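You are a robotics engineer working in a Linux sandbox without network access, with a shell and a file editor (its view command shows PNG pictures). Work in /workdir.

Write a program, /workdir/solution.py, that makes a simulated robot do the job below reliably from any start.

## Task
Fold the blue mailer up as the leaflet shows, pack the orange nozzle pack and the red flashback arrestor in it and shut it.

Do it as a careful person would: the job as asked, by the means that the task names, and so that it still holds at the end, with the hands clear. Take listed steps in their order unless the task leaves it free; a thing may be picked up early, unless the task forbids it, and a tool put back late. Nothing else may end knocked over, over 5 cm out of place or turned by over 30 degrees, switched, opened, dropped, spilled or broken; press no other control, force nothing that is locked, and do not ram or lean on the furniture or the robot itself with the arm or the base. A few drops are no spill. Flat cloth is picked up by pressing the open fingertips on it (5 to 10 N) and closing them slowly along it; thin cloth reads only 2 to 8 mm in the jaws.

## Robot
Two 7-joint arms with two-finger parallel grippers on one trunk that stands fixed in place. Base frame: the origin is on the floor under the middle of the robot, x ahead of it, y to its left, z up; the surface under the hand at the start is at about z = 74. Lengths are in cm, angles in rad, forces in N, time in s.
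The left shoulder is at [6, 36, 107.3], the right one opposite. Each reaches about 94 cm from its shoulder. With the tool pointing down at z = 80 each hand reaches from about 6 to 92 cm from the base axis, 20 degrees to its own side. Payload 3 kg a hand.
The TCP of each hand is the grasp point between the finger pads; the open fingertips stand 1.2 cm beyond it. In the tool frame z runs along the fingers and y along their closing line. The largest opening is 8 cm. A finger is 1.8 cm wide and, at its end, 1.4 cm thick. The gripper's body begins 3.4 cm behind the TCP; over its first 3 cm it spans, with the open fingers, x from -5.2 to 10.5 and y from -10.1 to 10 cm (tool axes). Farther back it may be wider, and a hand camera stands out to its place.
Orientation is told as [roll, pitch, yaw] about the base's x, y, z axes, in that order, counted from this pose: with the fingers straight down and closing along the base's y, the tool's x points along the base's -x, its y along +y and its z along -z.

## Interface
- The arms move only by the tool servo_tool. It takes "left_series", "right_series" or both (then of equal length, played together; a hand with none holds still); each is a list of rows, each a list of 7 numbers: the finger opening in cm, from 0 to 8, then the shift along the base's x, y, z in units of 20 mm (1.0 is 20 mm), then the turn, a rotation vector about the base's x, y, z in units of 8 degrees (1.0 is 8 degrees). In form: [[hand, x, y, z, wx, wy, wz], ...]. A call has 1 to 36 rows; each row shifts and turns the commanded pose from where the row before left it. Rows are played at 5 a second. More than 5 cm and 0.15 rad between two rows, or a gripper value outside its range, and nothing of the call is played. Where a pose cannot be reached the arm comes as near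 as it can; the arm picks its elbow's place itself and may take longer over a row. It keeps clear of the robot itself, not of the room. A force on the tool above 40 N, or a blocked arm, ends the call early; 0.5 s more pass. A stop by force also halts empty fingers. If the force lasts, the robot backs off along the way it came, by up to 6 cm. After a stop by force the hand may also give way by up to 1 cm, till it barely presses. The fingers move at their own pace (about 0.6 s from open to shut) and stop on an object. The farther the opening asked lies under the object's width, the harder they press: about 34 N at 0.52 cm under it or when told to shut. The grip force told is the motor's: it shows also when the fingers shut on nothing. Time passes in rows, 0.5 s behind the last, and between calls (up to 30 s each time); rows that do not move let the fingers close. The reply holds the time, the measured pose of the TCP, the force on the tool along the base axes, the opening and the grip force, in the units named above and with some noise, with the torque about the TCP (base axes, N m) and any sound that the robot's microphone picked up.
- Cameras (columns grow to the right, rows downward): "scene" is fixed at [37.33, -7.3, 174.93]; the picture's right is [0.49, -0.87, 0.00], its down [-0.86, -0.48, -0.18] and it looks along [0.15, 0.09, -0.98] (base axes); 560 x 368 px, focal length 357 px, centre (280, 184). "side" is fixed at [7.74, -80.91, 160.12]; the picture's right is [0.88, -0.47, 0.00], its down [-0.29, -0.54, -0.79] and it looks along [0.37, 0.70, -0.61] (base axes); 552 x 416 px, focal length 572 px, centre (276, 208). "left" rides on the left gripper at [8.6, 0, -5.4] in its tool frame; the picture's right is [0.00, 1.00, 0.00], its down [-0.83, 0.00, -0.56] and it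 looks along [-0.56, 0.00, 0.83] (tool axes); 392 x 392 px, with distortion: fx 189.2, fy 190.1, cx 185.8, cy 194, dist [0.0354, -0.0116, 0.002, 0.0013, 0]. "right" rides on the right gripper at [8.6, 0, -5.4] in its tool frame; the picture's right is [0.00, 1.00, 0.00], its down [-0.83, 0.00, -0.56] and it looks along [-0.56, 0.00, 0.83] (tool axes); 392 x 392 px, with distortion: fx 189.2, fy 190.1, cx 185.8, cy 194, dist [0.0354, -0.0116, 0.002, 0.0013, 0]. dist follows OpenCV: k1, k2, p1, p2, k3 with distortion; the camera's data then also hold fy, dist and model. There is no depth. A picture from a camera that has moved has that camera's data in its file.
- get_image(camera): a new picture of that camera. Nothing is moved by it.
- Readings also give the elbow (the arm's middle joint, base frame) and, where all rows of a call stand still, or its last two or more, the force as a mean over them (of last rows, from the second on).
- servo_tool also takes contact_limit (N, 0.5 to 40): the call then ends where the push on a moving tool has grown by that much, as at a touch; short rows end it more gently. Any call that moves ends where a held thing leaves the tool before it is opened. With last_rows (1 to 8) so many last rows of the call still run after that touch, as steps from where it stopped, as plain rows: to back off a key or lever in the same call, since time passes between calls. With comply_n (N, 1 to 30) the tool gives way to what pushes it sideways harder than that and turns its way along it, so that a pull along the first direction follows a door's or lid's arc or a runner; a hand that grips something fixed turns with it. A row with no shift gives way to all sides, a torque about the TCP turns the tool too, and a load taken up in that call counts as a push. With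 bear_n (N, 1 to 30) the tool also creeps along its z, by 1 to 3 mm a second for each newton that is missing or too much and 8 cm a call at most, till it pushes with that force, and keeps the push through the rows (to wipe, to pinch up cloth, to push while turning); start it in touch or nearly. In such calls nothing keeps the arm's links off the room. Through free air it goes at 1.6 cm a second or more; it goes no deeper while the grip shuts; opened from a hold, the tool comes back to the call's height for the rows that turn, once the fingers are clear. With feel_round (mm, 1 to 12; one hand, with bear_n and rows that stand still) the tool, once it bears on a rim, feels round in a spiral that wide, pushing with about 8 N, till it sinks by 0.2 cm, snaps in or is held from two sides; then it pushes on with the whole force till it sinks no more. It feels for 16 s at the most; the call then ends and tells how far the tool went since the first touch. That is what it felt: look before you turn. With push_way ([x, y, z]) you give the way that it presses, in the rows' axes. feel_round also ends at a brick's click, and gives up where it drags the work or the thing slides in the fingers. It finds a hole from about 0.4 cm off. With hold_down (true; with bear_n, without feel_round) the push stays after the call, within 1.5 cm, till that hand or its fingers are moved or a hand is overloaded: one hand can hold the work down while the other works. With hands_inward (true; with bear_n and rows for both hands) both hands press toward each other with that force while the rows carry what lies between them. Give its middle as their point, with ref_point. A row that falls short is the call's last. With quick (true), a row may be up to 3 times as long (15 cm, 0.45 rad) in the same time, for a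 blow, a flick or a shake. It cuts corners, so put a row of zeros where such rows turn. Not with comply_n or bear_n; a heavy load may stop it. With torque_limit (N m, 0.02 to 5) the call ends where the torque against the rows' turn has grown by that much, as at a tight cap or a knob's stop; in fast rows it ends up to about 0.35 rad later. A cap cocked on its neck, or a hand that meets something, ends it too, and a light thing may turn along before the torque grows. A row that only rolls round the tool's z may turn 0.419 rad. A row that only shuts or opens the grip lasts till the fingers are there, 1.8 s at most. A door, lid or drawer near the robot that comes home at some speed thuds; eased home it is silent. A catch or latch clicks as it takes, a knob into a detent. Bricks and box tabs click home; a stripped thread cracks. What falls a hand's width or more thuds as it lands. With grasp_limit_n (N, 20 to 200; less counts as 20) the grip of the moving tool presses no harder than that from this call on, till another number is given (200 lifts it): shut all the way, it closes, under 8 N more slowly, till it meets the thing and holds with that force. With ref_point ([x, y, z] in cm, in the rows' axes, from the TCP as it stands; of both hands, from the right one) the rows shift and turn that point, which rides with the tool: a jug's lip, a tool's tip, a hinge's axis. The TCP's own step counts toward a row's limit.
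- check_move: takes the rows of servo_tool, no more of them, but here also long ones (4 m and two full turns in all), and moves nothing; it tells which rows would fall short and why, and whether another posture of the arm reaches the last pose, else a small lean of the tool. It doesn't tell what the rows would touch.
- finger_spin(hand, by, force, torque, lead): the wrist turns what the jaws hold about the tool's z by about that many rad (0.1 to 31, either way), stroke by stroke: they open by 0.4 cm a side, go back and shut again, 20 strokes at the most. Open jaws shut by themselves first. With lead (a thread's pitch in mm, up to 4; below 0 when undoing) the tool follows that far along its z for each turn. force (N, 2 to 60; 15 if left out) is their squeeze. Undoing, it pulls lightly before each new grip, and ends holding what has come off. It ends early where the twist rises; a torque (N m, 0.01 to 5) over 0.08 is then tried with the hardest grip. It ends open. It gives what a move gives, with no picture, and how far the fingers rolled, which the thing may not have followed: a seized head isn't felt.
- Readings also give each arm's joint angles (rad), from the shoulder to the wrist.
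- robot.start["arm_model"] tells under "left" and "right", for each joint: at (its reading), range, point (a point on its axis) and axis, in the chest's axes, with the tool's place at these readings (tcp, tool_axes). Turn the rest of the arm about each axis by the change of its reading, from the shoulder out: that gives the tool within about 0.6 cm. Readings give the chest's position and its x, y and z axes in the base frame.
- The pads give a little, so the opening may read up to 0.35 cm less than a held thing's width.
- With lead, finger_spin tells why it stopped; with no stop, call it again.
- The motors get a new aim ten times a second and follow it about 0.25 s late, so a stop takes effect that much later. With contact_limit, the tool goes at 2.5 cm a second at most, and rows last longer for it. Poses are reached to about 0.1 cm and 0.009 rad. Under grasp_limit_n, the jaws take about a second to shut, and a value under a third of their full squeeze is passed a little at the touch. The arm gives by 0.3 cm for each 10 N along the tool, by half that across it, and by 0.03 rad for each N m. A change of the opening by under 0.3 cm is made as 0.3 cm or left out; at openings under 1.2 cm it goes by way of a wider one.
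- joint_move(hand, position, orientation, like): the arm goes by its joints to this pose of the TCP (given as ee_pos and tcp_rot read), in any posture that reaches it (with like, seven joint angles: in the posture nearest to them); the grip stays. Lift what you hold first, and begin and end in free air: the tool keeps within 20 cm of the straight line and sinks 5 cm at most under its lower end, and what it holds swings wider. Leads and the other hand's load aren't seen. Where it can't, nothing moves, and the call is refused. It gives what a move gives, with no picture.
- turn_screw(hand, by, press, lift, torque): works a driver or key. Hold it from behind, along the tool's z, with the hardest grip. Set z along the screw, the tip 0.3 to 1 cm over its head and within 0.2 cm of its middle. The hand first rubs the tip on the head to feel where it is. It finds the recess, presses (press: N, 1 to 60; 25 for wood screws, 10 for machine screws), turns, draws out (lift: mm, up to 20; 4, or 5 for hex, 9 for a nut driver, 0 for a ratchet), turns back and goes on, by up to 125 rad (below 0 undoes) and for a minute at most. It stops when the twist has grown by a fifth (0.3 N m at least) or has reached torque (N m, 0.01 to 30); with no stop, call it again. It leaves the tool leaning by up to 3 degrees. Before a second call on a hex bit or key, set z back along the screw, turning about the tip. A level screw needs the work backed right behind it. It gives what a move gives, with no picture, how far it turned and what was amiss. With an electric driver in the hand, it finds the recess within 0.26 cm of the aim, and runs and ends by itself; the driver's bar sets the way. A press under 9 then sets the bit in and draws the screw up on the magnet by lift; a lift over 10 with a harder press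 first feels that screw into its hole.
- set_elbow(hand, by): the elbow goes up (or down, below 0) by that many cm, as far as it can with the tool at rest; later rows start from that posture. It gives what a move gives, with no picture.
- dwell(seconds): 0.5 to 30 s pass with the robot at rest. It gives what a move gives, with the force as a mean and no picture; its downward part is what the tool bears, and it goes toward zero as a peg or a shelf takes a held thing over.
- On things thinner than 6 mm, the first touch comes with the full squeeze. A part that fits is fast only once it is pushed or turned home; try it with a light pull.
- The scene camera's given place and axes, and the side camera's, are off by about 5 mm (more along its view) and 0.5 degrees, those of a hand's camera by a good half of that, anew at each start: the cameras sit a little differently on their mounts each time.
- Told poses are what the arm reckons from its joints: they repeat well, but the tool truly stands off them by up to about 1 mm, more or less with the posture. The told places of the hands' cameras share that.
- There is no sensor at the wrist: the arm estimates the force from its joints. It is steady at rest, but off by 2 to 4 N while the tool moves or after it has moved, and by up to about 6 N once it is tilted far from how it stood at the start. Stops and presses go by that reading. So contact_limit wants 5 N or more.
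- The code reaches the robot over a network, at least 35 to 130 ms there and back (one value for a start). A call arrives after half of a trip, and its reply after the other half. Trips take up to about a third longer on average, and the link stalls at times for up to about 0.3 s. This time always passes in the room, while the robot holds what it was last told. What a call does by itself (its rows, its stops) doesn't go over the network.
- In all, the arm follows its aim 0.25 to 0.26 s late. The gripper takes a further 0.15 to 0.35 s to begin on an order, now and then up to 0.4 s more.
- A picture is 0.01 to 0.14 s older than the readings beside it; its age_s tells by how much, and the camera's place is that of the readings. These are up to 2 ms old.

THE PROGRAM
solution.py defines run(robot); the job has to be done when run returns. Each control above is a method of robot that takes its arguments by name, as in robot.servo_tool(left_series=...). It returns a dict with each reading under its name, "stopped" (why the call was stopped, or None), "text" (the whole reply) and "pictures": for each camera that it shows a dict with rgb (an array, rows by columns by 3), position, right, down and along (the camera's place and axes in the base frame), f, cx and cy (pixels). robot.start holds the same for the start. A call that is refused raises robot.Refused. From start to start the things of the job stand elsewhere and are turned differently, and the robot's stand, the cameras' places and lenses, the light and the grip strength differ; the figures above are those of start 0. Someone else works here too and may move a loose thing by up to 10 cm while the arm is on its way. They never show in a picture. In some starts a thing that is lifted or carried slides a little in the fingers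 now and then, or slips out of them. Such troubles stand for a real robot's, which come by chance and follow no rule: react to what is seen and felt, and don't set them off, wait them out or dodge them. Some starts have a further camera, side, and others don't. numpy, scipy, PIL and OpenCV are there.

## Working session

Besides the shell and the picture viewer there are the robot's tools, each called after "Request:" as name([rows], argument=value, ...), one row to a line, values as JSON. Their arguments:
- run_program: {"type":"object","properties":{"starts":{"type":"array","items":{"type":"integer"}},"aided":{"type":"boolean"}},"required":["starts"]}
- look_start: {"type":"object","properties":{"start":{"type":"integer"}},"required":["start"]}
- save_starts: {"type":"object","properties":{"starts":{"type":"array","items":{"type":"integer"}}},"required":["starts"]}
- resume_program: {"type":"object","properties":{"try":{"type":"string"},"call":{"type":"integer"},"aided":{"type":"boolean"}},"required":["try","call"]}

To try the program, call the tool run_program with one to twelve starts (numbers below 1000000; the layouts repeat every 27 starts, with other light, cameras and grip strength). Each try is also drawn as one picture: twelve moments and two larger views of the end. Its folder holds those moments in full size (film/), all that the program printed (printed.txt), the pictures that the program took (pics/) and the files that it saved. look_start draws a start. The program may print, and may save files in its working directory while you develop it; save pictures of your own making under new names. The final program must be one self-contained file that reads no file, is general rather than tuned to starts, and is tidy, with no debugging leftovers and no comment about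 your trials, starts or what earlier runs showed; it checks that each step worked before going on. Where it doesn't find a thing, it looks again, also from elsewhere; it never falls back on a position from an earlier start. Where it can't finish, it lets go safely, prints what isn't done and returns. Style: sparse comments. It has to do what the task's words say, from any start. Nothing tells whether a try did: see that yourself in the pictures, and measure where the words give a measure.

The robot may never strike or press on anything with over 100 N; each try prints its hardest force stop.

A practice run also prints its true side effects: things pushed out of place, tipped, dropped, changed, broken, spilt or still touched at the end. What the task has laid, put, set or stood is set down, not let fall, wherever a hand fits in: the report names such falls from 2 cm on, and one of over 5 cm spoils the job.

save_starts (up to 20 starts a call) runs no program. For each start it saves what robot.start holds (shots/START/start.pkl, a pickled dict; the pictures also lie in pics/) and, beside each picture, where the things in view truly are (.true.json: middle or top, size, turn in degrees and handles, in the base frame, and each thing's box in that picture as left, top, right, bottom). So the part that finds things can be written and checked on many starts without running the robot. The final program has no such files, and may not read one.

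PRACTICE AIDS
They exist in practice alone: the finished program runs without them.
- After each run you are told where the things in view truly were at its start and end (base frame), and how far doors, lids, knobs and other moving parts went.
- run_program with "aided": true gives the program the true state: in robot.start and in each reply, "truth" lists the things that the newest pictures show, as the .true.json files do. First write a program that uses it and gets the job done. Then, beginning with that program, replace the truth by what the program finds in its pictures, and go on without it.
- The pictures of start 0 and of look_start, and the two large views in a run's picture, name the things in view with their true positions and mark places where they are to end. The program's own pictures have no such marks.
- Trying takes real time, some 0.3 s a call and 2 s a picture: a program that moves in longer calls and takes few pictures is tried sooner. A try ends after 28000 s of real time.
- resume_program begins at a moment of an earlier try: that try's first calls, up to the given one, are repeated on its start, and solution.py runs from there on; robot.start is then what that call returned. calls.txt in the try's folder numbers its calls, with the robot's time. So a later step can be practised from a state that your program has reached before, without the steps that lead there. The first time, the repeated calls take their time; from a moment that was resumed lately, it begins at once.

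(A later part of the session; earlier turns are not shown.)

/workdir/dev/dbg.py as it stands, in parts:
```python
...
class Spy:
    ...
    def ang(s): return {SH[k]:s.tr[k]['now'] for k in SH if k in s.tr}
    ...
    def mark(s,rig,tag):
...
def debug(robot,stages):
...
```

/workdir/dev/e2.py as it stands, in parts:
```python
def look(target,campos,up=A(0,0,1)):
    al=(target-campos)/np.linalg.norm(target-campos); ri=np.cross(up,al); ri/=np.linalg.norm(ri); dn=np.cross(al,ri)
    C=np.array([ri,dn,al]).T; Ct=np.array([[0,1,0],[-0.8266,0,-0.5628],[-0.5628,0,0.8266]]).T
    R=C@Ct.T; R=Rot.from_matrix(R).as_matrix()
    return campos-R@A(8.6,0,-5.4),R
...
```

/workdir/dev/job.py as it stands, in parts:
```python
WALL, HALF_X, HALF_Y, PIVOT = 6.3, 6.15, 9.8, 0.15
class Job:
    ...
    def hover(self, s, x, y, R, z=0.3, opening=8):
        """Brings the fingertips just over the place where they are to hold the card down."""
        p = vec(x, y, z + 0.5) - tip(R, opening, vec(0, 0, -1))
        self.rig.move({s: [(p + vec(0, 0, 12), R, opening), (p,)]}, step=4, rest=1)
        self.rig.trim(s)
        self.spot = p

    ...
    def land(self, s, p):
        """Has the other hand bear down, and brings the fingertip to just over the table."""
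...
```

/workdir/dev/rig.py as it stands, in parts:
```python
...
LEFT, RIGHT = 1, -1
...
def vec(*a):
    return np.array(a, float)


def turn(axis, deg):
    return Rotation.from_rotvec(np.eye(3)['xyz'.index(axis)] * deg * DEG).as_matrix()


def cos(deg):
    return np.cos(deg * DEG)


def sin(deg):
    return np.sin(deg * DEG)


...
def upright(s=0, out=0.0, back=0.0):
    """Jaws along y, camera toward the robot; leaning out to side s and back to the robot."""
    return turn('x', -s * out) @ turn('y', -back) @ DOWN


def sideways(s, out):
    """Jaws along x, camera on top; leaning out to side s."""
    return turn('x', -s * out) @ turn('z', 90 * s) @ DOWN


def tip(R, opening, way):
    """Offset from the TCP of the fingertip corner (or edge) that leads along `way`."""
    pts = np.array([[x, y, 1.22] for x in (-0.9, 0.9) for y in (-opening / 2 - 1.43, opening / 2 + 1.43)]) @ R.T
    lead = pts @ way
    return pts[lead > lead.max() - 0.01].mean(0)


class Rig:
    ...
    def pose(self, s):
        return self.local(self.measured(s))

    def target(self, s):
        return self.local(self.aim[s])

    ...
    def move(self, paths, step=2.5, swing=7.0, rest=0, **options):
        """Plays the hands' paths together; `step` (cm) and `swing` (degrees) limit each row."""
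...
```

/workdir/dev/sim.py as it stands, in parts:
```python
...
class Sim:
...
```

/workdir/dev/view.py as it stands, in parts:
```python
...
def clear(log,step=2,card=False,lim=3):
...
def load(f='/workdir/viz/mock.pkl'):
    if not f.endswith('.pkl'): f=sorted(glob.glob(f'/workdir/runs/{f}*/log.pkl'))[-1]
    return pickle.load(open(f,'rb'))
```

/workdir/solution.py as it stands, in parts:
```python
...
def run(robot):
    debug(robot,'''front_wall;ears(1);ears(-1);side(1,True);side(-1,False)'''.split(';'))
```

```bash
cd /workdir; ls; ls dev; cat dev/rig.py; cat dev/job.py; cat dev/dbg.py; cat dev/mk.sh
```

```text
__pycache__
dev
pics
runs
shots
solution.py
start0
tr.py
viz
cam.py
chk.py
dbg.py
e1.py
e2.py
e3.py
e4.py
e5.py
e6.py
e7.py
e8.py
geo.py
job.py
kin.py
lib.py
m.py
mk.sh
mm
rig.py
sim.py
t.py
v.py
view.py
import numpy as np
import cv2
from scipy.spatial.transform import Rotation

DEG = np.pi / 180
TABLE = 74.0
LEFT, RIGHT = 1, -1
SIDES = (LEFT, RIGHT)
HAND = {LEFT: 'left', RIGHT: 'right'}
DOWN = np.diag([-1.0, 1.0, -1.0])


class Trouble(Exception):
    pass


def vec(*a):
    return np.array(a, float)


def turn(axis, deg):
    return Rotation.from_rotvec(np.eye(3)['xyz'.index(axis)] * deg * DEG).as_matrix()


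def cos(deg):
    return np.cos(deg * DEG)


def sin(deg):
    return np.sin(deg * DEG)


def steps(a, b, size):
    return np.linspace(a, b, int(np.ceil(abs(b - a) / size - 1e-6)) + 1)


def upright(s=0, out=0.0, back=0.0):
    """Jaws along y, camera toward the robot; leaning out to side s and back to the robot."""
    return turn('x', -s * out) @ turn('y', -back) @ DOWN


def sideways(s, out):
    """Jaws along x, camera on top; leaning out to side s."""
    return turn('x', -s * out) @ turn('z', 90 * s) @ DOWN


def tip(R, opening, way):
    """Offset from the TCP of the fingertip corner (or edge) that leads along `way`."""
    pts = np.array([[x, y, 1.22] for x in (-0.9, 0.9) for y in (-opening / 2 - 1.43, opening / 2 + 1.43)]) @ R.T
    lead = pts @ way
    return pts[lead > lead.max() - 0.01].mean(0)


class Rig:
    """Moves the hands through (position, rotation, opening) waypoints given in the mailer's frame."""

    def __init__(self, robot):
        self.robot = robot
        self.reading = robot.start
        self.origin, self.axes = vec(50, 0, TABLE), np.eye(3)
        self.aim = {s: self.measured(s) for s in SIDES}
        self.opening = {s: float(np.clip(self.width(s), 0, 8)) for s in SIDES}

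    def measured(self, s):
        r, h = self.reading, HAND[s]
        return vec(*r[h + '_ee_pos']), Rotation.from_euler('xyz', r[h + '_tcp_rot']).as_matrix() @ DOWN

    def local(self, pose):
        return self.axes.T @ (pose[0] - self.origin), self.axes.T @ pose[1]

    def pose(self, s):
        return self.local(self.measured(s))

    def target(self, s):
        return self.local(self.aim[s])

    def width(self, s):
        return self.reading[HAND[s] + '_grip_width']

    def trim(self, *sides):
        """Counts further moves from where the hands truly are, which cancels their standing error."""
        self.aim.update({s: self.measured(s) for s in sides})

    def wait(self, seconds):
        self.reading = self.robot.dwell(seconds=seconds)

    def move(self, paths, step=2.5, swing=7.0, rest=0, **options):
        """Plays the hands' paths together; `step` (cm) and `swing` (degrees) limit each row."""
        paths = {s: p if isinstance(p, list) else [p] for s, p in paths.items()}
        now = {s: (*self.aim[s], self.opening[s]) for s in paths}
        rows, reached = {s: [] for s in paths}, {s: [] for s in paths}
        for i in range(max(map(len, paths.values()))):
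            legs = {}
            for s, path in paths.items():
                p, R, g = (*path[min(i, len(path) - 1)], None, None)[:3]
                p = now[s][0] if p is None else self.origin + self.axes @ p
                R = now[s][1] if R is None else self.axes @ R
                legs[s] = (p - now[s][0], Rotation.from_matrix(R @ now[s][1].T).as_rotvec(), now[s][2] if g is None else g)
            n = max(max(np.linalg.norm(d) / step, np.linalg.norm(w) / DEG / swing) for d, w, _ in legs.values())
            n = max(1, int(np.ceil(n - 1e-6)))
            for s, (d, w, g) in legs.items():
                for _ in range(n):
                    now[s] = (now[s][0] + d / n, Rotation.from_rotvec(w / n).as_matrix() @ now[s][1], float(g))
                    rows[s].append([float(x) for x in (g, *(d / n / 2), *(w / n / DEG / 8))])
                    reached[s].append(now[s])
        for s in paths:
            rows[s] += [[now[s][2]] + [0.0] * 6] * rest
            reached[s] += [now[s]] * rest
        total = len(rows[s])
        for a in range(0, total, 36):
            self.reading = self.robot.servo_tool(**{HAND[s] + '_series': rows[s][a:a + 36] for s in paths}, **options)
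            for s in paths:
                *self.aim[s], self.opening[s] = reached[s][min(a + 36, total) - 1]
            why = self.reading['stopped']
            if why:
                self.trim(*SIDES)
                if 'contact_limit' in options and 'passed its limit' not in why:
                    return True
                raise Trouble(why)
        return False


WALL, HALF_X, HALF_Y, PIVOT = 6.3, 6.15, 9.8, 0.15


class Job:
    def __init__(self, robot):
        self.rig = Rig(robot)
        self.ang = {}

    def park(self, *sides):
        self.rig.move({s: (*self.rig.local((vec(45, self.rig.origin[1] + 27 * s, 102), DOWN)), 8) for s in sides or SIDES}, step=4)

    def hover(self, s, x, y, R, z=0.3, opening=8):
        """Brings the fingertips just over the place where they are to hold the card down."""
        p = vec(x, y, z + 0.5) - tip(R, opening, vec(0, 0, -1))
        self.rig.move({s: [(p + vec(0, 0, 12), R, opening), (p,)]}, step=4, rest=1)
        self.rig.trim(s)
        self.spot = p

    def press(self, s):
        self.rig.move({s: (self.spot - vec(0, 0, 1.25),)}, step=0.3, rest=1)

    def lift_off(self, s, by=12):
        p = self.rig.target(s)[0]
        self.rig.move({s: [(p + vec(0, 0, 1.5),), (p + vec(0, 0, by),)]}, step=3)

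    def land(self, s, p):
        """Has the other hand bear down, and brings the fingertip to just over the table."""
        rig = self.rig
        rig.move({s: (p + vec(0, 0, 0.6),)}, step=1, rest=1)
        rig.trim(s)
        self.press(-s)
        for height in (0.25, 0.09):
            rig.move({s: (p + vec(0, 0, height),)}, step=0.08, rest=1)
            self.mark('height %.2f' % (rig.pose(s)[0][2] - p[2]))
            rig.trim(s)
        return 0.07

    def prime_back_wall(self):
        """Lifts the lid by the rear edge of its left wing, so that a finger fits under it."""
        rig = self.rig
        R = turn('z', 25) @ sideways(LEFT, 35)
        corner = tip(R, 0, vec(-0.95, -0.3, -1))
        def at(a, push, lift=0.0):
            r = 17.0 - push
            return vec(HALF_X + r * cos(a), 10.4, lift + r * sin(a) + PIVOT * sin(a)) - corner, R, 0
        rig.move({LEFT: [(at(0, -1, 14)[0] + vec(-4, 6, 0), R, 0), at(0, -1, 3)]}, step=4)
        dz = self.land(LEFT, at(0, -0.7)[0])
        rig.move({LEFT: at(0, 0.6, dz)}, step=0.2)
        self.mark('B push')
        rig.move({LEFT: [at(a, 0.6, dz) for a in steps(2, 56, 4)]}, step=1.2)
        self.mark('B 56')
        rig.move({LEFT: [at(a, 0.6, dz) for a in steps(52, 40, 4)] + [at(36, -1.2), (at(36, -1.5)[0] + vec(0, 9, 3),)]}, step=1.5)
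        self.mark('B rest')

    def wing_pose(self, s, wall, lid, roll=None):
        """Hand on the lid's wing, for these angles of the back wall and of the lid to the table."""
        hinge = vec(HALF_X + WALL * cos(wall), 12.6 * s, PIVOT + WALL * sin(wall))
        return hinge + 7.3 * vec(cos(lid), 0, sin(lid)), turn('y', 90 - lid if roll is None else roll) @ sideways(s, 55)

    def crease_back_wall(self, goal=150):
        rig = self.rig
        R = turn('y', 20) @ sideways(LEFT, 50)
        rig.move({LEFT: [(vec(16.5, 21, 9), R, 8), (vec(16.5, 19, 3.7),), (vec(16.5, 12.6, 3.7),)]})
        self.mark('B under')
        path = []
        for a in steps(20, 68, 6):
            g = np.interp(a, (20, 68), (8, 1.5))
            path.append((self.wing_pose(LEFT, a - 3, a + 3)[0], R, g))
        rig.move({LEFT: path}, step=1.2)
        self.mark('B scoop')
        rig.move({LEFT: (None, None, 0)}, rest=3)
        self.mark('B grip')
        lid = lambda b: min(b + 6, 95)
        rig.move({LEFT: [self.wing_pose(LEFT, b, lid(b)) for b in steps(65, 135, 6)]}, step=1.2)
        self.mark('B 135')
        rig.move({LEFT: self.wing_pose(LEFT, goal, 95)}, step=0.3, rest=1)
        self.mark('B over')
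        rig.wait(8)
        rig.move({LEFT: [self.wing_pose(LEFT, b, np.interp(b, (83, goal), (60, 95))) for b in steps(goal, 83, 6)]}, step=1.2)
        rig.move({LEFT: (None, None, 3)}, rest=3)
        p, R = rig.target(LEFT)
        rig.move({LEFT: (p - 7 * R[:, 2],)})
        self.mark('B free')

    def back_wall(self):
        self.park()
        self.look()
        self.hover(RIGHT, -4.2, 0, upright(back=22))
        self.prime_back_wall()
        self.crease_back_wall()
        self.lift_off(RIGHT)
        self.park()
        self.mark('parked')

    def front_wall(self, goal=150):
        rig = self.rig
        self.look()
        self.hover(RIGHT, 0.8, -14.0, upright(back=-5))
        R = turn('z', 15) @ sideways(LEFT, 47)
        corner = tip(R, 0, vec(1, 0, -1))
        def at(a, push, lift=0.0):
            r = WALL - push
            return vec(-HALF_X - r * cos(a), -3.7, lift + (r + PIVOT) * sin(a)) - corner, R, 0
        rig.move({LEFT: [(at(0, -1, 14)[0] + vec(-2, 6, 0), R, 0), at(0, -1, 3)]}, step=4)
        dz = self.land(LEFT, at(0, -0.7)[0])
        rig.move({LEFT: at(0, 0.5, dz)}, step=0.2)
        self.mark('F push')
        rig.move({LEFT: [at(a, 0.45, dz) for a in steps(3, 52, 4)]}, step=0.6)
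        self.mark('F 52')
        self.expect(F=30)
        rig.move({LEFT: [at(a, 0.45, dz) for a in steps(48, 32, 4)] + [at(28, -1), at(28, -4)]}, step=1)
        self.mark('F rest')
        R = turn('y', -25) @ sideways(LEFT, 40)
        def at(a, r):
            inward = vec(sin(a), 0, cos(a))
            return vec(-HALF_X - r * cos(a), 5.5, PIVOT + r * sin(a)) - 0.15 * inward - tip(R, 0, vec(1, 0, -0.6)), R, 0
        rig.move({LEFT: [(at(14, 9)[0] + vec(0, 0, 3), R, 0), at(14, 8)]})
        rig.move({LEFT: [at(a, np.interp(a, (14, 50), (6.2, 5.0))) for a in steps(20, 134, 8)]}, step=1)
        self.mark('F 134')
        rig.move({LEFT: at(goal, 5.0)}, step=0.3, rest=1)
        self.mark('F over')
        rig.wait(8)
        rig.move({LEFT: [at(a, 5.0) for a in steps(goal, 70, 8)] + [(at(70, 5.0)[0] + vec(-3, 5, 6),)]}, step=1.2)
        self.mark('F free')
        self.lift_off(RIGHT)
        self.park()
        self.mark('parked')

    def ear_pose(self, s, end, a):
        """Closed fingers behind the ear at the front (end -1) or back (end 1) of side s, for its angle a."""
        yaw = np.interp(a, (30, 120), (0, 35 if end < 0 else 70))
        R = turn('z', s * yaw) @ sideways(s, np.interp(a, (30, 120), (42, 25)))
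        along, push = vec(-end * sin(a), s * cos(a), 0), vec(-end * cos(a), -s * sin(a), 0)
        lead = tip(R, 0, vec(-end, -s, 0) if a < 30 else push)
        p = vec(end * np.interp(a, (40, 140), (6.4, 7.3)), s * 9.5, 0) + np.interp(a, (40, 80), (4.9, 4.2)) * along - 0.15 * push - lead
        return vec(p[0], p[1], np.interp(a, (35, 75), (2.6, 5.1))), R, 0

    def ear(self, s, end):
        rig = self.rig
        goal = 146 if end < 0 else 154
        at = lambda a: self.ear_pose(s, end, a)
        p, R, _ = at(-14)
        rig.move({s: [(p + vec(-4 * max(end, 0), 6 * s, 8), R, 0), (p + vec(0, 4 * s, 2),), (p,)]}, step=3, rest=1)
        rig.trim(s)
        self.mark('E behind')
        rig.move({s: [at(a) for a in steps(0, 90, 10)]}, step=1)
        self.mark('E 90')
        rig.move({s: [at(a) for a in steps(100, goal, 10)]}, step=1)
        self.mark('E over')
        rig.wait(5)
        rig.move({s: [at(a) for a in steps(goal, 80, 12)] + [(at(80)[0] + vec(-2, 3 * s, 7),)]}, step=1.5)
        self.mark('E free')

    def ears(self, s):
        self.look()
        self.hover(-s, 0, -s * 19, sideways(-s, 30))
        self.press(-s)
        self.ear(s, -1)
        self.ear(s, 1)
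        self.lift_off(-s)
        self.park()
        self.mark('parked')

    def inner_finger(self, s, y, z, out, opening, pad=False):
        """Pose that puts the end of the inner finger (its back edge, or its pad's edge) at (y, z) on side s."""
        R = upright(s, out)
        return vec(0, s * y, z) - R @ vec(0, -s * (opening / 2 + (0 if pad else 1.43)), 1.22), R, opening

    def prime_side(self, s):
        rig = self.rig
        def at(a, push, lift=0.0):
            r = 13.2 - push
            return self.inner_finger(s, HALF_Y + r * cos(a), lift + (r + PIVOT) * sin(a), 0, 0)
        p, R, _ = at(0, -1.3, 12)
        rig.move({s: [(p, R, 0), at(0, -1.3, 3)]}, step=4)
        dz = self.land(s, at(0, -1)[0])
        rig.move({s: at(0, 0.5, dz)}, step=0.2)
        self.mark('S push')
        rig.move({s: [at(a, 0.5, dz) for a in steps(3, 20, 3)]}, step=0.8)
        self.mark('S 20')
        rig.move({s: [at(a, 0.5, dz) for a in steps(23, 44, 3)]}, step=0.8)
        self.mark('S 44')
        self.expect(**{HAND[s][0] + 'O': 5})
        rig.move({s: [at(a, 0.5, dz) for a in steps(40, 28, 4)] + [at(24, -1.5)]}, step=1.2)
        self.mark('S rest')

    def roll_side(self, s):
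        rig = self.rig
        at = lambda a, r, g=0: self.inner_finger(s, HALF_Y + r * cos(a), PIVOT + r * sin(a), np.interp(a, (9, 27), (17, 27)), g)
        rig.move({s: [at(12, 15), at(8, 14.2)]}, step=1.5)
        rig.move({s: [at(a, np.interp(a, (9, 40), (12.6, 11.4))) for a in steps(9, 56, 6)]}, step=1)
        self.mark('S 56')
        rig.move({s: [at(a, 11.4) for a in steps(62, 98, 6)]}, step=1)
        self.mark('S 98')
        at = lambda a, r, out, g, pad=False: self.inner_finger(s, 9.2 + r * cos(a), 6.6 + r * sin(a), out, g, pad)
        rig.move({s: [at(a, 4.9, 27, np.interp(a, (110, 150), (0, 5.5))) for a in steps(110, 150, 8)]}, step=0.8)
        self.mark('S 150')
        rig.move({s: [at(a, 3.9, 27, 5.5, True) for a in steps(150, 190, 8)]}, step=0.8)
        self.mark('S 190')
        for b0, b1 in ((196, 220), (226, 244), (250, 262)):
            path = []
            for a in steps(b0, b1, 6):
                out = np.interp(a, (190, 255), (27, 0))
                path.append(at(a, 4.0, out, (0.85 - 4.0 * cos(a)) / cos(out), True))
            rig.move({s: path}, step=0.5, rest=1)
            self.mark(f'S {b1}')
        rig.move({s: (vec(0, s * 9.45, 3.7), upright(), 0)}, rest=4)
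        self.mark('S pinch')
        rig.move({s: (None, None, 3)}, rest=3)
        self.mark('S open')
        self.lift_off(s)

    def side(self, s, first):
        self.look()
        if first:
            self.hover(-s, 0, -s * 13.5, sideways(-s, 35))
        else:
            self.hover(-s, -1, -s * 9.45, turn('z', -s * 30) @ sideways(-s, 42), z=6.6, opening=0)
        self.prime_side(s)
        self.roll_side(s)
        self.lift_off(-s)
        self.park()
        self.mark('parked')

import pickle
np.set_printoptions(precision=2, suppress=True, linewidth=200)
SH={'blue mailer front wall':'F','blue mailer back wall':'B','blue mailer lid':'Lid','blue mailer tuck flap':'T'}
for s_,c_ in (('left','l'),('right','r')):
    SH.update({f'blue mailer {s_} front ear':c_+'Fe',f'blue mailer {s_} back ear':c_+'Be',f'blue mailer {s_} outer wall':c_+'O',f'blue mailer {s_} wall top':c_+'T',f'blue mailer {s_} inner wall':c_+'I',f'blue mailer {s_} lid wing':c_+'W'})
class Spy:
    def __init__(s,robot,split=0):
        s.e={}; s.shown={}; s.w=''; s.r=robot; s.start=robot.start; s.Refused=robot.Refused; s.mock=type(robot).__name__=='Sim'; s.log=[]; s.tag=''; s.tr={}; s.n=0; s.split=split; s.last=robot.start; s.O0=None; s.done=0; s.see(robot.start)
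    def see(s,r):
        s.cur={t['name']:t for t in r.get('truth',[])}; s.tr.update(s.cur)
        if 'left_ee_pos' not in r: return r
        s.last=r; m=s.tr.get('blue mailer')
        ex=[l for l in r.get('text','').split('\n') if l and not l.startswith(('left_','right_','clock','chest','left joints','right joints','stops so far'))]
        if ex and s.n and 'as was asked' not in ex[0]: print('  NOTE',' '.join(ex)[:110])
        if m and not s.mock:
            s.O0=s.O0 or m['centre']
            s.log.append(dict(tag='',t=r['clock'],q={h:np.array(r[h+'_joint angles']) for h in('left','right')},pose={h:(np.array(r[h+'_ee_pos']),Rotation.from_euler('xyz',r[h+'_tcp_rot']).as_matrix()@DOWN) for h in('left','right')},g={h:r[h+'_grip_width'] for h in('left','right')},floor=(turn('z',m['yaw']+90),np.array(m['centre'])),ang=s.ang(),O0=s.O0,truth=s.cur))
        return r
    def ang(s): return {SH[k]:s.tr[k]['now'] for k in SH if k in s.tr}
    def __getattr__(s,name):
        def f(**k):
            s.n+=1; return s.see(getattr(s.r,name)(**k))
        return f
    def mark(s,rig,tag):
        log=s.r.log if s.mock else s.log
        for e in log[s.done:]: e['tag']=tag
        s.done=len(log); m=s.tr.get('blue mailer'); o=f"[{s.n}] {tag}"
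        for x in SIDES:
            e=rig.pose(x)[0]-rig.target(x)[0]
            if np.abs(e).max()>.1 and np.abs(e-s.e.get(x,0)).max()>.07: o+=f" {HAND[x][0]}e"+','.join('%.2f'%v for v in e)
            s.e[x]=e
        ch={k:a for k,a in s.ang().items() if abs(a-s.shown.get(k,0))>1.5 or (tag=='parked' and abs(a)>1.5)}; s.shown.update(ch)
        o+=' '+' '.join(f"{k}={a:.0f}"+('' if any(SH.get(n)==k for n in s.cur) else '?') for k,a in ch.items())
        w=' @%.1f,%.1f,%.1f y%.0f'%(*(np.array(m['centre'])-[0,0,74.15]),m['yaw']+90)+(f" t{m['tilt']}" if m['tilt'] else '')
        if w!=s.w: o+=w
        s.w=w
        print(o+(' || '+s.r.report() if s.mock else ''))
def truth_look(job,*a,**k):
    spy=job.rig.robot; m=spy.tr['blue mailer']; job.rig.origin=vec(*m['centre'][:2],TABLE); job.rig.axes=turn('z',m['yaw']+90); job.ang.update(spy.ang())
def expect(job,**k):
    spy=job.rig.robot
    for n,v in k.items():
        if any(SH.get(x)==n for x in spy.cur) and spy.ang()[n]<v: raise Trouble('expected %s>%s'%(n,v))
def debug(robot,stages):
    spy=Spy(robot); Job.mark=lambda j,t:spy.mark(j.rig,t); Job.look=truth_look; Job.expect=expect
    job=Job(spy); job.look()
    try:
        for st in stages:
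            eval('job.'+st) if '(' in st else getattr(job,st)()
            print('== done',st,'calls',spy.n)
            if spy.mock: robot.dump(f'/workdir/viz/{st.split("(")[0]}.state')
    except Trouble as e:
        job.mark('TROUBLE'); print('TROUBLE',str(e)[:150])
    finally:
        pickle.dump(robot.log if spy.mock else spy.log,open('/workdir/viz/mock.pkl' if spy.mock else 'log.pkl','wb'))
#!/bin/sh
cd /workdir; cat dev/rig.py dev/job.py dev/dbg.py > solution.py
printf "def run(robot):\n    debug(robot,'''%s'''.split(';'))\n" "$1" >> solution.py
```

View /workdir/start0/pics/000_side.png

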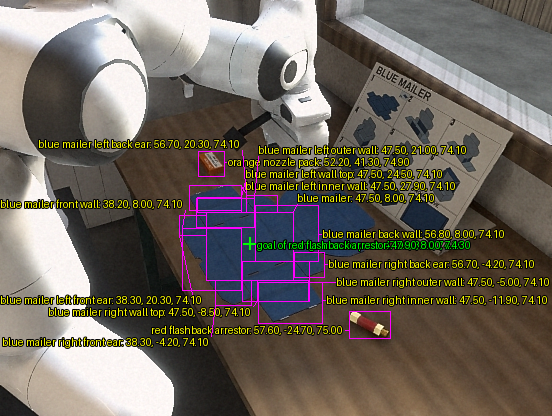

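```bash
cd /workdir; ls runs runs/025* runs/025*/film; cat runs/025*/printed.txt; cat runs/025*/calls.txt | cut -c1-200; cat dev/view.py; cat dev/mm
```

```text
runs:
003_start0
004_start0
005_start0
006_start7
007_start24
008_start0
009_start0
010_start0
011_start0
012_start0
013_start7
014_start7
015_start7
016_start0
017_start0
018_start0
019_start0
020_start0
021_start0
022_start0
023_start0
024_start0
025_start0

runs/025_start0:
calls.txt
film
film.png
log.pkl
printed.txt
solution.py

runs/025_start0/film:
00_54s.png
01_54s.png
02_60s.png
03_60s.png
04_66s.png
05_66s.png
06_71s.png
07_71s.png
08_77s.png
09_77s.png
10_77s.png
11_77s.png
[5] height 0.35 re0.04,0.03,0.74 B=82 Lid=-26 lBe=-16? rBe=-16 @47.5,8.2,-0.1 y0
[6] height 0.08 
[7] F push le-0.12,0.12,-0.08 re0.17,0.06,0.72  @47.6,8.2,-0.1 y0
[8] F 52 le0.10,0.01,0.01 re0.25,0.07,0.71  @47.8,8.2,-0.1 y0
[8] TROUBLE 
TROUBLE expected F>30
1 1.4 s servo_tool
2 4.2 s servo_tool
3 5.8 s servo_tool
4 10.9 s servo_tool
5 12.9 s servo_tool
6 14.9 s servo_tool
7 18.5 s servo_tool
8 21.8 s servo_tool
9 24.6 s servo_tool
10 28.9 s servo_tool
11 30.8 s servo_tool
12 34.7 s servo_tool
13 36.7 s servo_tool
14 45.3 s dwell
15 48.5 s servo_tool
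16 50.7 s servo_tool
17 51.9 s servo_tool
18 53.5 s servo_tool
19 57.5 s servo_tool
20 59.9 s servo_tool
21 64.7 s servo_tool
22 66.1 s servo_tool
23 67.9 s servo_tool
24 69.7 s servo_tool
25 71.3 s servo_tool
26 73.3 s servo_tool
27 76.7 s servo_tool
"""view.py LOG [tags or indices]: clearances per tag and renders."""
import sys; sys.path.insert(0,'/workdir/dev')
from geo import *
import pickle,glob
V['pack']=box((-4.25,4.25),(-2.1,2.1),(-.95,.95)); V['arr']=box((-3.95,3.95),(-1.1,1.1),(-.95,.95))
for k in('pack','arr'): HULL[k]=ConvexHull(V[k])
def fr(e):
    F=frames(e['q'],e['g'],(0,0),0,e['ang'],e['O0']); R,t=e['floor']
    for k in PAN: F[k]=(R@F[k][0],R@(F[k][1]-[0,0,74.15])+t)
    for h,(p,Rt) in e['pose'].items():
        for k in HAND: F[h[0]+'.'+k]=(Rt,p)
        for s,c in ((1,'+'),(-1,'-')):
            for k in('tip','shank'): F[h[0]+'.'+k+c]=(Rt,p+Rt[:,1]*s*e['g'][h]/2)
    return F
ARMP=lambda S:[k for k in S if k[2:] in ARM['left']]
def clear(log,step=2,card=False,lim=3):
    out={}
    for e in log[::step]:
        setf(fr(e)); o=out.setdefault(e['tag'],{})
        ds=dists(L,Rr,lim)[:1]+dists([k for k in L+Rr if 'tip' not in k and 'shank' not in k],['table'],1.0)[:1]+dists(L+Rr,['leaflet','plate'],2.5)[:1]+dists(ARMP(L+Rr),CARD,1.5)[:1]+dists(L+Rr,['zoneL','zoneR'],.5)[:1]
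        if card: ds+=dists(L+Rr,CARD,.15)
        for x,a,b in ds: o[a,b]=min(o.get((a,b),9),x)
        for h in M:
            lo,hi=M[h]['range'].T; mg=np.minimum(e['q'][h]-lo,hi-e['q'][h])
            if mg.min()<.04 and mg.argmin()!=6: o['J',h[0]+str(mg.argmin()+1)]=min(o.get(('J',h[0]+str(mg.argmin()+1)),9),round(mg.min(),2))
    for t,o in out.items():
        if o: print('  clr',t,' '.join(f'{a}|{b}={x:.1f}' for (a,b),x in sorted(o.items(),key=lambda kv:kv[1])[:6]))
def show(log,which,eyes=((-35,-35,30),),cols=5,f=620,size=(320,280),skip=('zoneL','zoneR','plate','l5w','l5f','l5u','elb','up','l6a','l6b'),at=(2,0,6)):
    ims=[]
    for w in which:
        e=log[w] if isinstance(w,(int,np.integer)) else [x for x in log if x['tag']==w][-1]; F=fr(e); F.update(e.get('items',{})); O=np.r_[e['floor'][1][:2],74]
        for eye in eyes:
            im=render(F,O+at+np.array(eye),O+at,f=f,size=size,skip=skip)[0]; cv2.putText(im,f"{e['tag']} {e['t']:.0f}",(4,14),0,.45,(0,0,200),1); ims.append(im)
    while len(ims)%cols: ims.append(ims[0]*0)
    cv2.imwrite('/workdir/viz/a.png',np.vstack([np.hstack(ims[i:i+cols]) for i in range(0,len(ims),cols)]))
def span(log,tag,n):
    I=[i for i,e in enumerate(log) if e['tag'] in tag.split(',')]; return [I[int(round(x))] for x in np.linspace(0,len(I)-1,n)]
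def load(f='/workdir/viz/mock.pkl'):
    if not f.endswith('.pkl'): f=sorted(glob.glob(f'/workdir/runs/{f}*/log.pkl'))[-1]
    return pickle.load(open(f,'rb'))
#!/bin/sh
cd /workdir; python3 dev/m.py "$@" | sed -E 's/ [lr]e-?0.0[0-9],-?0.0[0-9],0.7[0-9]//' | cut -c1-330
```

```bash
cd /workdir; cat > dev/x1.py <<'EOF'
def x1(self):
    rig = self.rig; spy=rig.robot
    self.look()
    self.hover(RIGHT, 0.8, -14.0, upright(back=-5))
    R = turn('z', 15) @ sideways(LEFT, 47)
    corner = tip(R, 0, vec(1, 0, -1))
    def at(a, push, lift=0.0):
        r = WALL - push
        return vec(-HALF_X - r * cos(a), -3.7, lift + (r + PIVOT) * sin(a)) - corner, R, 0
    rig.move({LEFT: [(at(0, -1, 14)[0] + vec(-2, 6, 0), R, 0), at(0, -1, 3)]}, step=4)
    dz = self.land(LEFT, at(0, -0.7)[0])
    def show(t):
        p,Rm=rig.pose(LEFT); v=p+Rm@R.T@corner
        print(t,'v',v,'F',np.round(rig.reading['left_wrist_force']),'hold',rig.pose(RIGHT)[0]-rig.target(RIGHT)[0],np.round(rig.reading['right_wrist_force']),'ang',spy.ang()['F'],spy.tr['blue mailer']['centre'],spy.tr['blue mailer']['tilt'])
    for push in (-0.2,0.1,0.3,0.5):
        rig.move({LEFT: at(0, push, dz)}, step=0.2,rest=2); show('push%.1f'%push)
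    for a in (1,2,3,5,8,12,16,22,30,40,52):
        rig.move({LEFT: at(a, 0.45, dz)}, step=0.3,rest=2); show('a%d'%a)
Job.x1=x1
EOF
cat > dev/mk.sh <<'EOF'
#!/bin/sh
cd /workdir; cat dev/rig.py dev/job.py dev/dbg.py $2 > solution.py
printf "def run(robot):\n    debug(robot,'''%s'''.split(';'))\n" "$1" >> solution.py
EOF
sh dev/mk.sh x1 dev/x1.py
```

```text
(no output)
```

Request:
resume_program(try="022_start0", call=19, aided=true)

```text
start 0: the program ran to its end; ended at 77 s after 10 calls; force stops 1, the hardest at 40 N; side effects: mailer right inner is still touched; picture: runs/026_start0/film.png
truly, at the start (base frame, cm): blue mailer middle [47.5, 8.0, 74.1], turned -90.0 degrees; orange nozzle pack middle [52.2, 41.3, 74.9], turned 89.0 degrees; blue mailer inside top [47.9, 8.0, 74.3], turned -90.0 degrees; red flashback arrestor middle [57.6, -24.7, 75.0], turned -64.0 degrees; blue mailer left inner wall middle [47.5, 27.9, 74.1], turned to 0.0 degrees (shut 90.0, open 0.0); blue mailer left wall top middle [47.5, 24.5, 74.1], turned to 0.0 degrees (shut 90.0, open 0.0); blue mailer right wall top middle [47.5, -8.5, 74.1], turned to 0.0 degrees (shut 90.0, open 0.0); blue mailer right outer wall middle [47.5, -5.0, 74.1], turned to 0.0 degrees (shut 90.0, open 0.0); blue mailer right inner wall middle [47.5, -11.9, 74.1], turned to 0.0 degrees (shut 90.0, open 0.0); blue mailer left outer wall middle [47.5, 21.0, 74.1], turned to 0.0 degrees (shut 90.0, open 0.0); blue mailer left front ear middle [38.3, 20.3, 74.1], turned to -0.0 degrees (shut 90.0, open 0.0); blue mailer right back ear middle [56.7, -4.2, 74.1], turned to 0.0 degrees (shut 90.0, open 0.0); blue mailer right front ear middle [38.3, -4.2, 74.1], turned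 to -0.0 degrees (shut 90.0, open 0.0); blue mailer left back ear middle [56.7, 20.3, 74.1], turned to 0.0 degrees (shut 90.0, open 0.0); blue mailer back wall middle [56.8, 8.0, 74.1], turned to -0.0 degrees (shut 90.0, open 0.0); blue mailer front wall middle [38.2, 8.0, 74.1], turned to 0.0 degrees (shut 90.0, open 0.0)
truly, at the end (base frame, cm): blue mailer middle [47.7, 8.2, 74.1], turned -90.0 degrees; orange nozzle pack middle [52.2, 41.3, 74.9], turned 89.0 degrees; blue mailer inside top [48.1, 8.2, 74.3], turned -90.0 degrees; red flashback arrestor middle [57.6, -24.7, 75.0], turned -64.0 degrees; blue mailer right outer wall middle [47.7, -4.8, 74.2], turned to 0.0 degrees (shut 90.0, open 0.0); blue mailer right wall top middle [47.7, -8.3, 74.2], turned to -0.1 degrees (shut 90.0, open 0.0); blue mailer right inner wall middle [47.7, -11.8, 74.1], turned to 0.1 degrees (shut 90.0, open 0.0); blue mailer front wall middle [38.5, 8.2, 74.2], turned to 0.1 degrees (shut 90.0, open 0.0); blue mailer right back ear middle [55.1, -4.0, 77.0], turned to -16.0 degrees (shut 90.0, open 0.0); blue mailer right front ear middle [38.6, -4.1, 74.2], turned to 0.0 degrees (shut 90.0, open 0.0); blue mailer right lid wing middle [58.4, -2.9, 85.3], turned to 0.0 degrees (shut 90.0, open 0.0); blue mailer back wall middle [54.4, 8.2, 77.3], turned to 80.6 degrees (shut 90.0, open 0.0); blue mailer left front ear middle [38.5, 20.4, 74.2], turned to 0.0 degrees (shut 90.0, open 0.0); blue mailer lid middle [58.4, 8.2, 85.3], turned to -25.8 degrees (shut 90.0, open 0.0); blue mailer left outer wall middle [47.7, 21.2, 74.2], turned to 0.0 degrees (shut 90.0, open 0.0); blue mailer left wall top middle [47.7, 24.7, 74.2], turned to -0.0 degrees (shut 90.0, open 0.0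)
truly, parts that move: blue mailer left inner wall turns from 90 (shut) to 0 (open) degrees: 0 at the start, 0 to 0 on the way, -0 at the end; blue mailer left wall top turns from 90 (shut) to 0 (open) degrees: 0 at the start, 0 to 0 on the way, -0 at the end; blue mailer right wall top turns from 90 (shut) to 0 (open) degrees: 0 at the start, -0.1 to 0 on the way, -0.1 at the end; blue mailer right outer wall turns from 90 (shut) to 0 (open) degrees: 0 at the start, 0 to 0 on the way, 0 at the end; blue mailer right inner wall turns from 90 (shut) to 0 (open) degrees: 0 at the start, 0 to 0.1 on the way, 0.1 at the end; blue mailer left outer wall turns from 90 (shut) to 0 (open) degrees: 0 at the start, 0 to 0 on the way, 0 at the end; blue mailer left front ear turns from 90 (shut) to 0 (open) degrees: -0 at the start, -0 to -0 on the way, 0 at the end; blue mailer right back ear turns from 90 (shut) to 0 (open) degrees: 0 at the start, -16 to 0 on the way, -16 at the end
[5] height 0.35 re0.04,0.03,0.74 B=82 Lid=-26 lBe=-16? rBe=-16 @47.5,8.2,-0.1 y0
[6] height 0.08 
push-0.2 v [-12.61  -3.65   0.06] F [-3.  3.  1.] hold [0.05 0.03 0.74] [-4. -3. 17.] ang 0.2 [47.5, 8.2, 74.1] 0
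push0.1 v [-12.31  -3.64   0.1 ] F [-1.  2.  0.] hold [0.06 0.04 0.74] [-4. -3. 17.] ang 0.2 [47.5, 8.2, 74.1] 0
push0.3 v [-12.17  -3.6    0.08] F [-4.  2. -0.] hold [0.12 0.03 0.72] [-3. -2. 15.] ang 0.2 [47.6, 8.2, 74.1] 0
  NOTE stopped in row 2 (right hand): the force on the tool passed its limit at 40 N (the readings are from after the
[10] TROUBLE  @47.7,8.2,-0.1 y0
TROUBLE stopped in row 2 (right hand): the force on the tool passed its limit at 40 N (the readings are from after the stop); the commanded pose is now the me
```

```bash
cd /workdir; cat > dev/x1.py <<'EOF'
def x1(self):
    rig = self.rig; spy=rig.robot
    self.look()
    self.hover(RIGHT, 0.8, -8.8, upright(back=-5))
    R = turn('z', 2) @ sideways(LEFT, 47)
    corner = tip(R, 0, vec(1, 0, -1))
    def at(a, push, lift=0.0):
        r = WALL - push
        return vec(-HALF_X - r * cos(a), -4.2, lift + (r + PIVOT) * sin(a)) - corner, R, 0
    rig.move({LEFT: [(at(0, -1, 14)[0] + vec(-2, 6, 0), R, 0), at(0, -1, 3)]}, step=4)
    dz = self.land(LEFT, at(0, -0.7)[0])
    def show(t):
        p,Rm=rig.pose(LEFT); v=p+Rm@R.T@corner
        print(t,'v',v,np.round(rig.reading['left_wrist_force']),'hold',rig.pose(RIGHT)[0]-rig.target(RIGHT)[0],'F',round(spy.ang()['F'],1),spy.tr['blue mailer']['centre'][:2],spy.tr['blue mailer']['yaw'])
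    for push in (-0.2,0.1,0.3,0.45):
        rig.move({LEFT: at(0, push, dz)}, step=0.1,rest=2); show('push%.1f'%push)
    for a in (1,2,3,5,8,12,16,22,30,40,52):
        rig.move({LEFT: at(a, 0.45, dz)}, step=0.3,rest=2); show('a%d'%a)
    self.mark('x')
Job.x1=x1
EOF
sed -i 's/vec(0, 0, 1.25)/vec(0, 0, 1.1)/' dev/job.py
cat > dev/m.py <<'EOF'
"""m.py start stages [state] : run in the mock"""
import sys,os; sys.path.insert(0,'/workdir/dev')
from sim import Sim
import view
G={}
for f in ['rig','job','dbg']+os.environ.get('X','').split(): exec(compile(open(f'/workdir/dev/{f}.py').read(),f,'exec'),G)
def go(start,stages,state=None,clear=True,**k):
    r=Sim(start,state=state and f'/workdir/viz/{state}.state',**k); G['debug'](r,stages.split(';'))
    if clear: view.clear(r.log)
    return r
if __name__=='__main__': go(int(sys.argv[1]),sys.argv[2],*sys.argv[3:4])
EOF
X=x1 dev/mm 0 x1 back_wall | tail -8; sh dev/mk.sh x1 dev/x1.py
```

```text
a30 v [-11.22  -4.2    3.07] [ 0. -0. -0.] hold [ 0.06 -0.    0.59] F 6.0 [np.float64(47.58), np.float64(7.99)] -90.0
a40 v [-10.63  -4.2    3.93] [ 0. -0. -0.] hold [ 0.05 -0.    0.59] F 6.0 [np.float64(47.58), np.float64(7.99)] -90.0
a52 v [-9.93 -4.18  4.75] [-4.  0. -2.] hold [ 0.08 -0.    0.6 ] F 6.0 [np.float64(47.58), np.float64(7.99)] -90.0
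[21] x le-0.18,0.01,-0.05 re0.08,-0.00,0.60 F=6 @47.6,8.0,0.0 y0 || l.body|r.body=6 l.tip-|F=9 r.tip+|floor=9 r.tip-|rO=9
== done x1 calls 21
  clr height 0.25 l.cam|r.l5w=1.7 l.body|r.body=2.9
  clr height 0.09 l.blk|table=0.9 l.body|r.body=2.9
  clr x l.cam|r.l5w=-1.2 l.blk|table=0.9 l.body|r.body=1.9
```

```bash
cd /workdir; X=x1 dev/mm 0 x1 back_wall | cut -c1-110 | head -17; python3 -c "
import sys; sys.path.insert(0,'dev')
from view import *
l=load(); show(l,[len(l)-1],eyes=((-60,-5,25),(0.1,0,90),(-10,-70,25)),cols=3,f=700,size=(400,380),skip=('zoneL','zoneR','plate','elb','up'),at=(-3,0,12))"
```

```text
[5] height 0.25 re-0.00,-0.00,0.59 B=76 Lid=-25 @47.4,8.0,0.0 y0 || r.tip+|floor=9 r.tip-|rO=9
[6] height 0.09  || r.tip+|floor=9 r.tip-|rO=9
push-0.2 v [-12.65  -4.2    0.07] [ 0. -0. -0.] hold [-0.   -0.    0.59] F 0.1 [np.float64(47.41), np.float64(
push0.1 v [-12.44  -4.2    0.07] [-2. -0.  0.] hold [ 0.   -0.    0.59] F 0.1 [np.float64(47.41), np.float64(7
push0.3 v [-12.41  -4.2    0.07] [-6.  0.  0.] hold [ 0.01 -0.    0.59] F 0.1 [np.float64(47.42), np.float64(7
push0.5 v [-12.38  -4.19   0.07] [-9.  0.  0.] hold [ 0.03 -0.    0.59] F 0.1 [np.float64(47.45), np.float64(7
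a1 v [-12.36  -4.19   0.17] [-8.  0. -0.] hold [ 0.04 -0.    0.59] F 0.9 [np.float64(47.47), np.float64(7.99)]
a2 v [-12.35  -4.19   0.27] [-8.  0. -0.] hold [ 0.05 -0.    0.59] F 1.8 [np.float64(47.49), np.float64(7.99)]
a3 v [-12.33  -4.19   0.37] [-8.  0. -0.] hold [ 0.05 -0.    0.59] F 2.6 [np.float64(47.51), np.float64(7.99)]
a5 v [-12.3   -4.19   0.57] [-7.  0. -0.] hold [ 0.06 -0.    0.59] F 4.4 [np.float64(47.52), np.float64(7.99)]
a8 v [-12.26  -4.19   0.88] [-7.  0. -1.] hold [ 0.07 -0.    0.59] F 6.7 [np.float64(47.54), np.float64(7.99)]
a12 v [-12.18  -4.19   1.28] [-7.  0. -1.] hold [ 0.07 -0.    0.59] F 9.9 [np.float64(47.55), np.float64(7.99)
a16 v [-12.08  -4.19   1.7 ] [-7.  0. -1.] hold [ 0.07 -0.    0.59] F 13.2 [np.float64(47.57), np.float64(7.99
a22 v [-11.88  -4.19   2.31] [-7.  0.  0.] hold [ 0.08 -0.    0.59] F 18.8 [np.float64(47.58), np.float64(7.99
a30 v [-11.22  -4.2    3.07] [ 0. -0. -0.] hold [ 0.06 -0.    0.59] F 6.0 [np.float64(47.58), np.float64(7.99)
a40 v [-10.63  -4.2    3.93] [ 0. -0. -0.] hold [ 0.05 -0.    0.59] F 6.0 [np.float64(47.58), np.float64(7.99)
a52 v [-9.93 -4.18  4.75] [-4.  0. -2.] hold [ 0.08 -0.    0.6 ] F 6.0 [np.float64(47.58), np.float64(7.99)] -
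```

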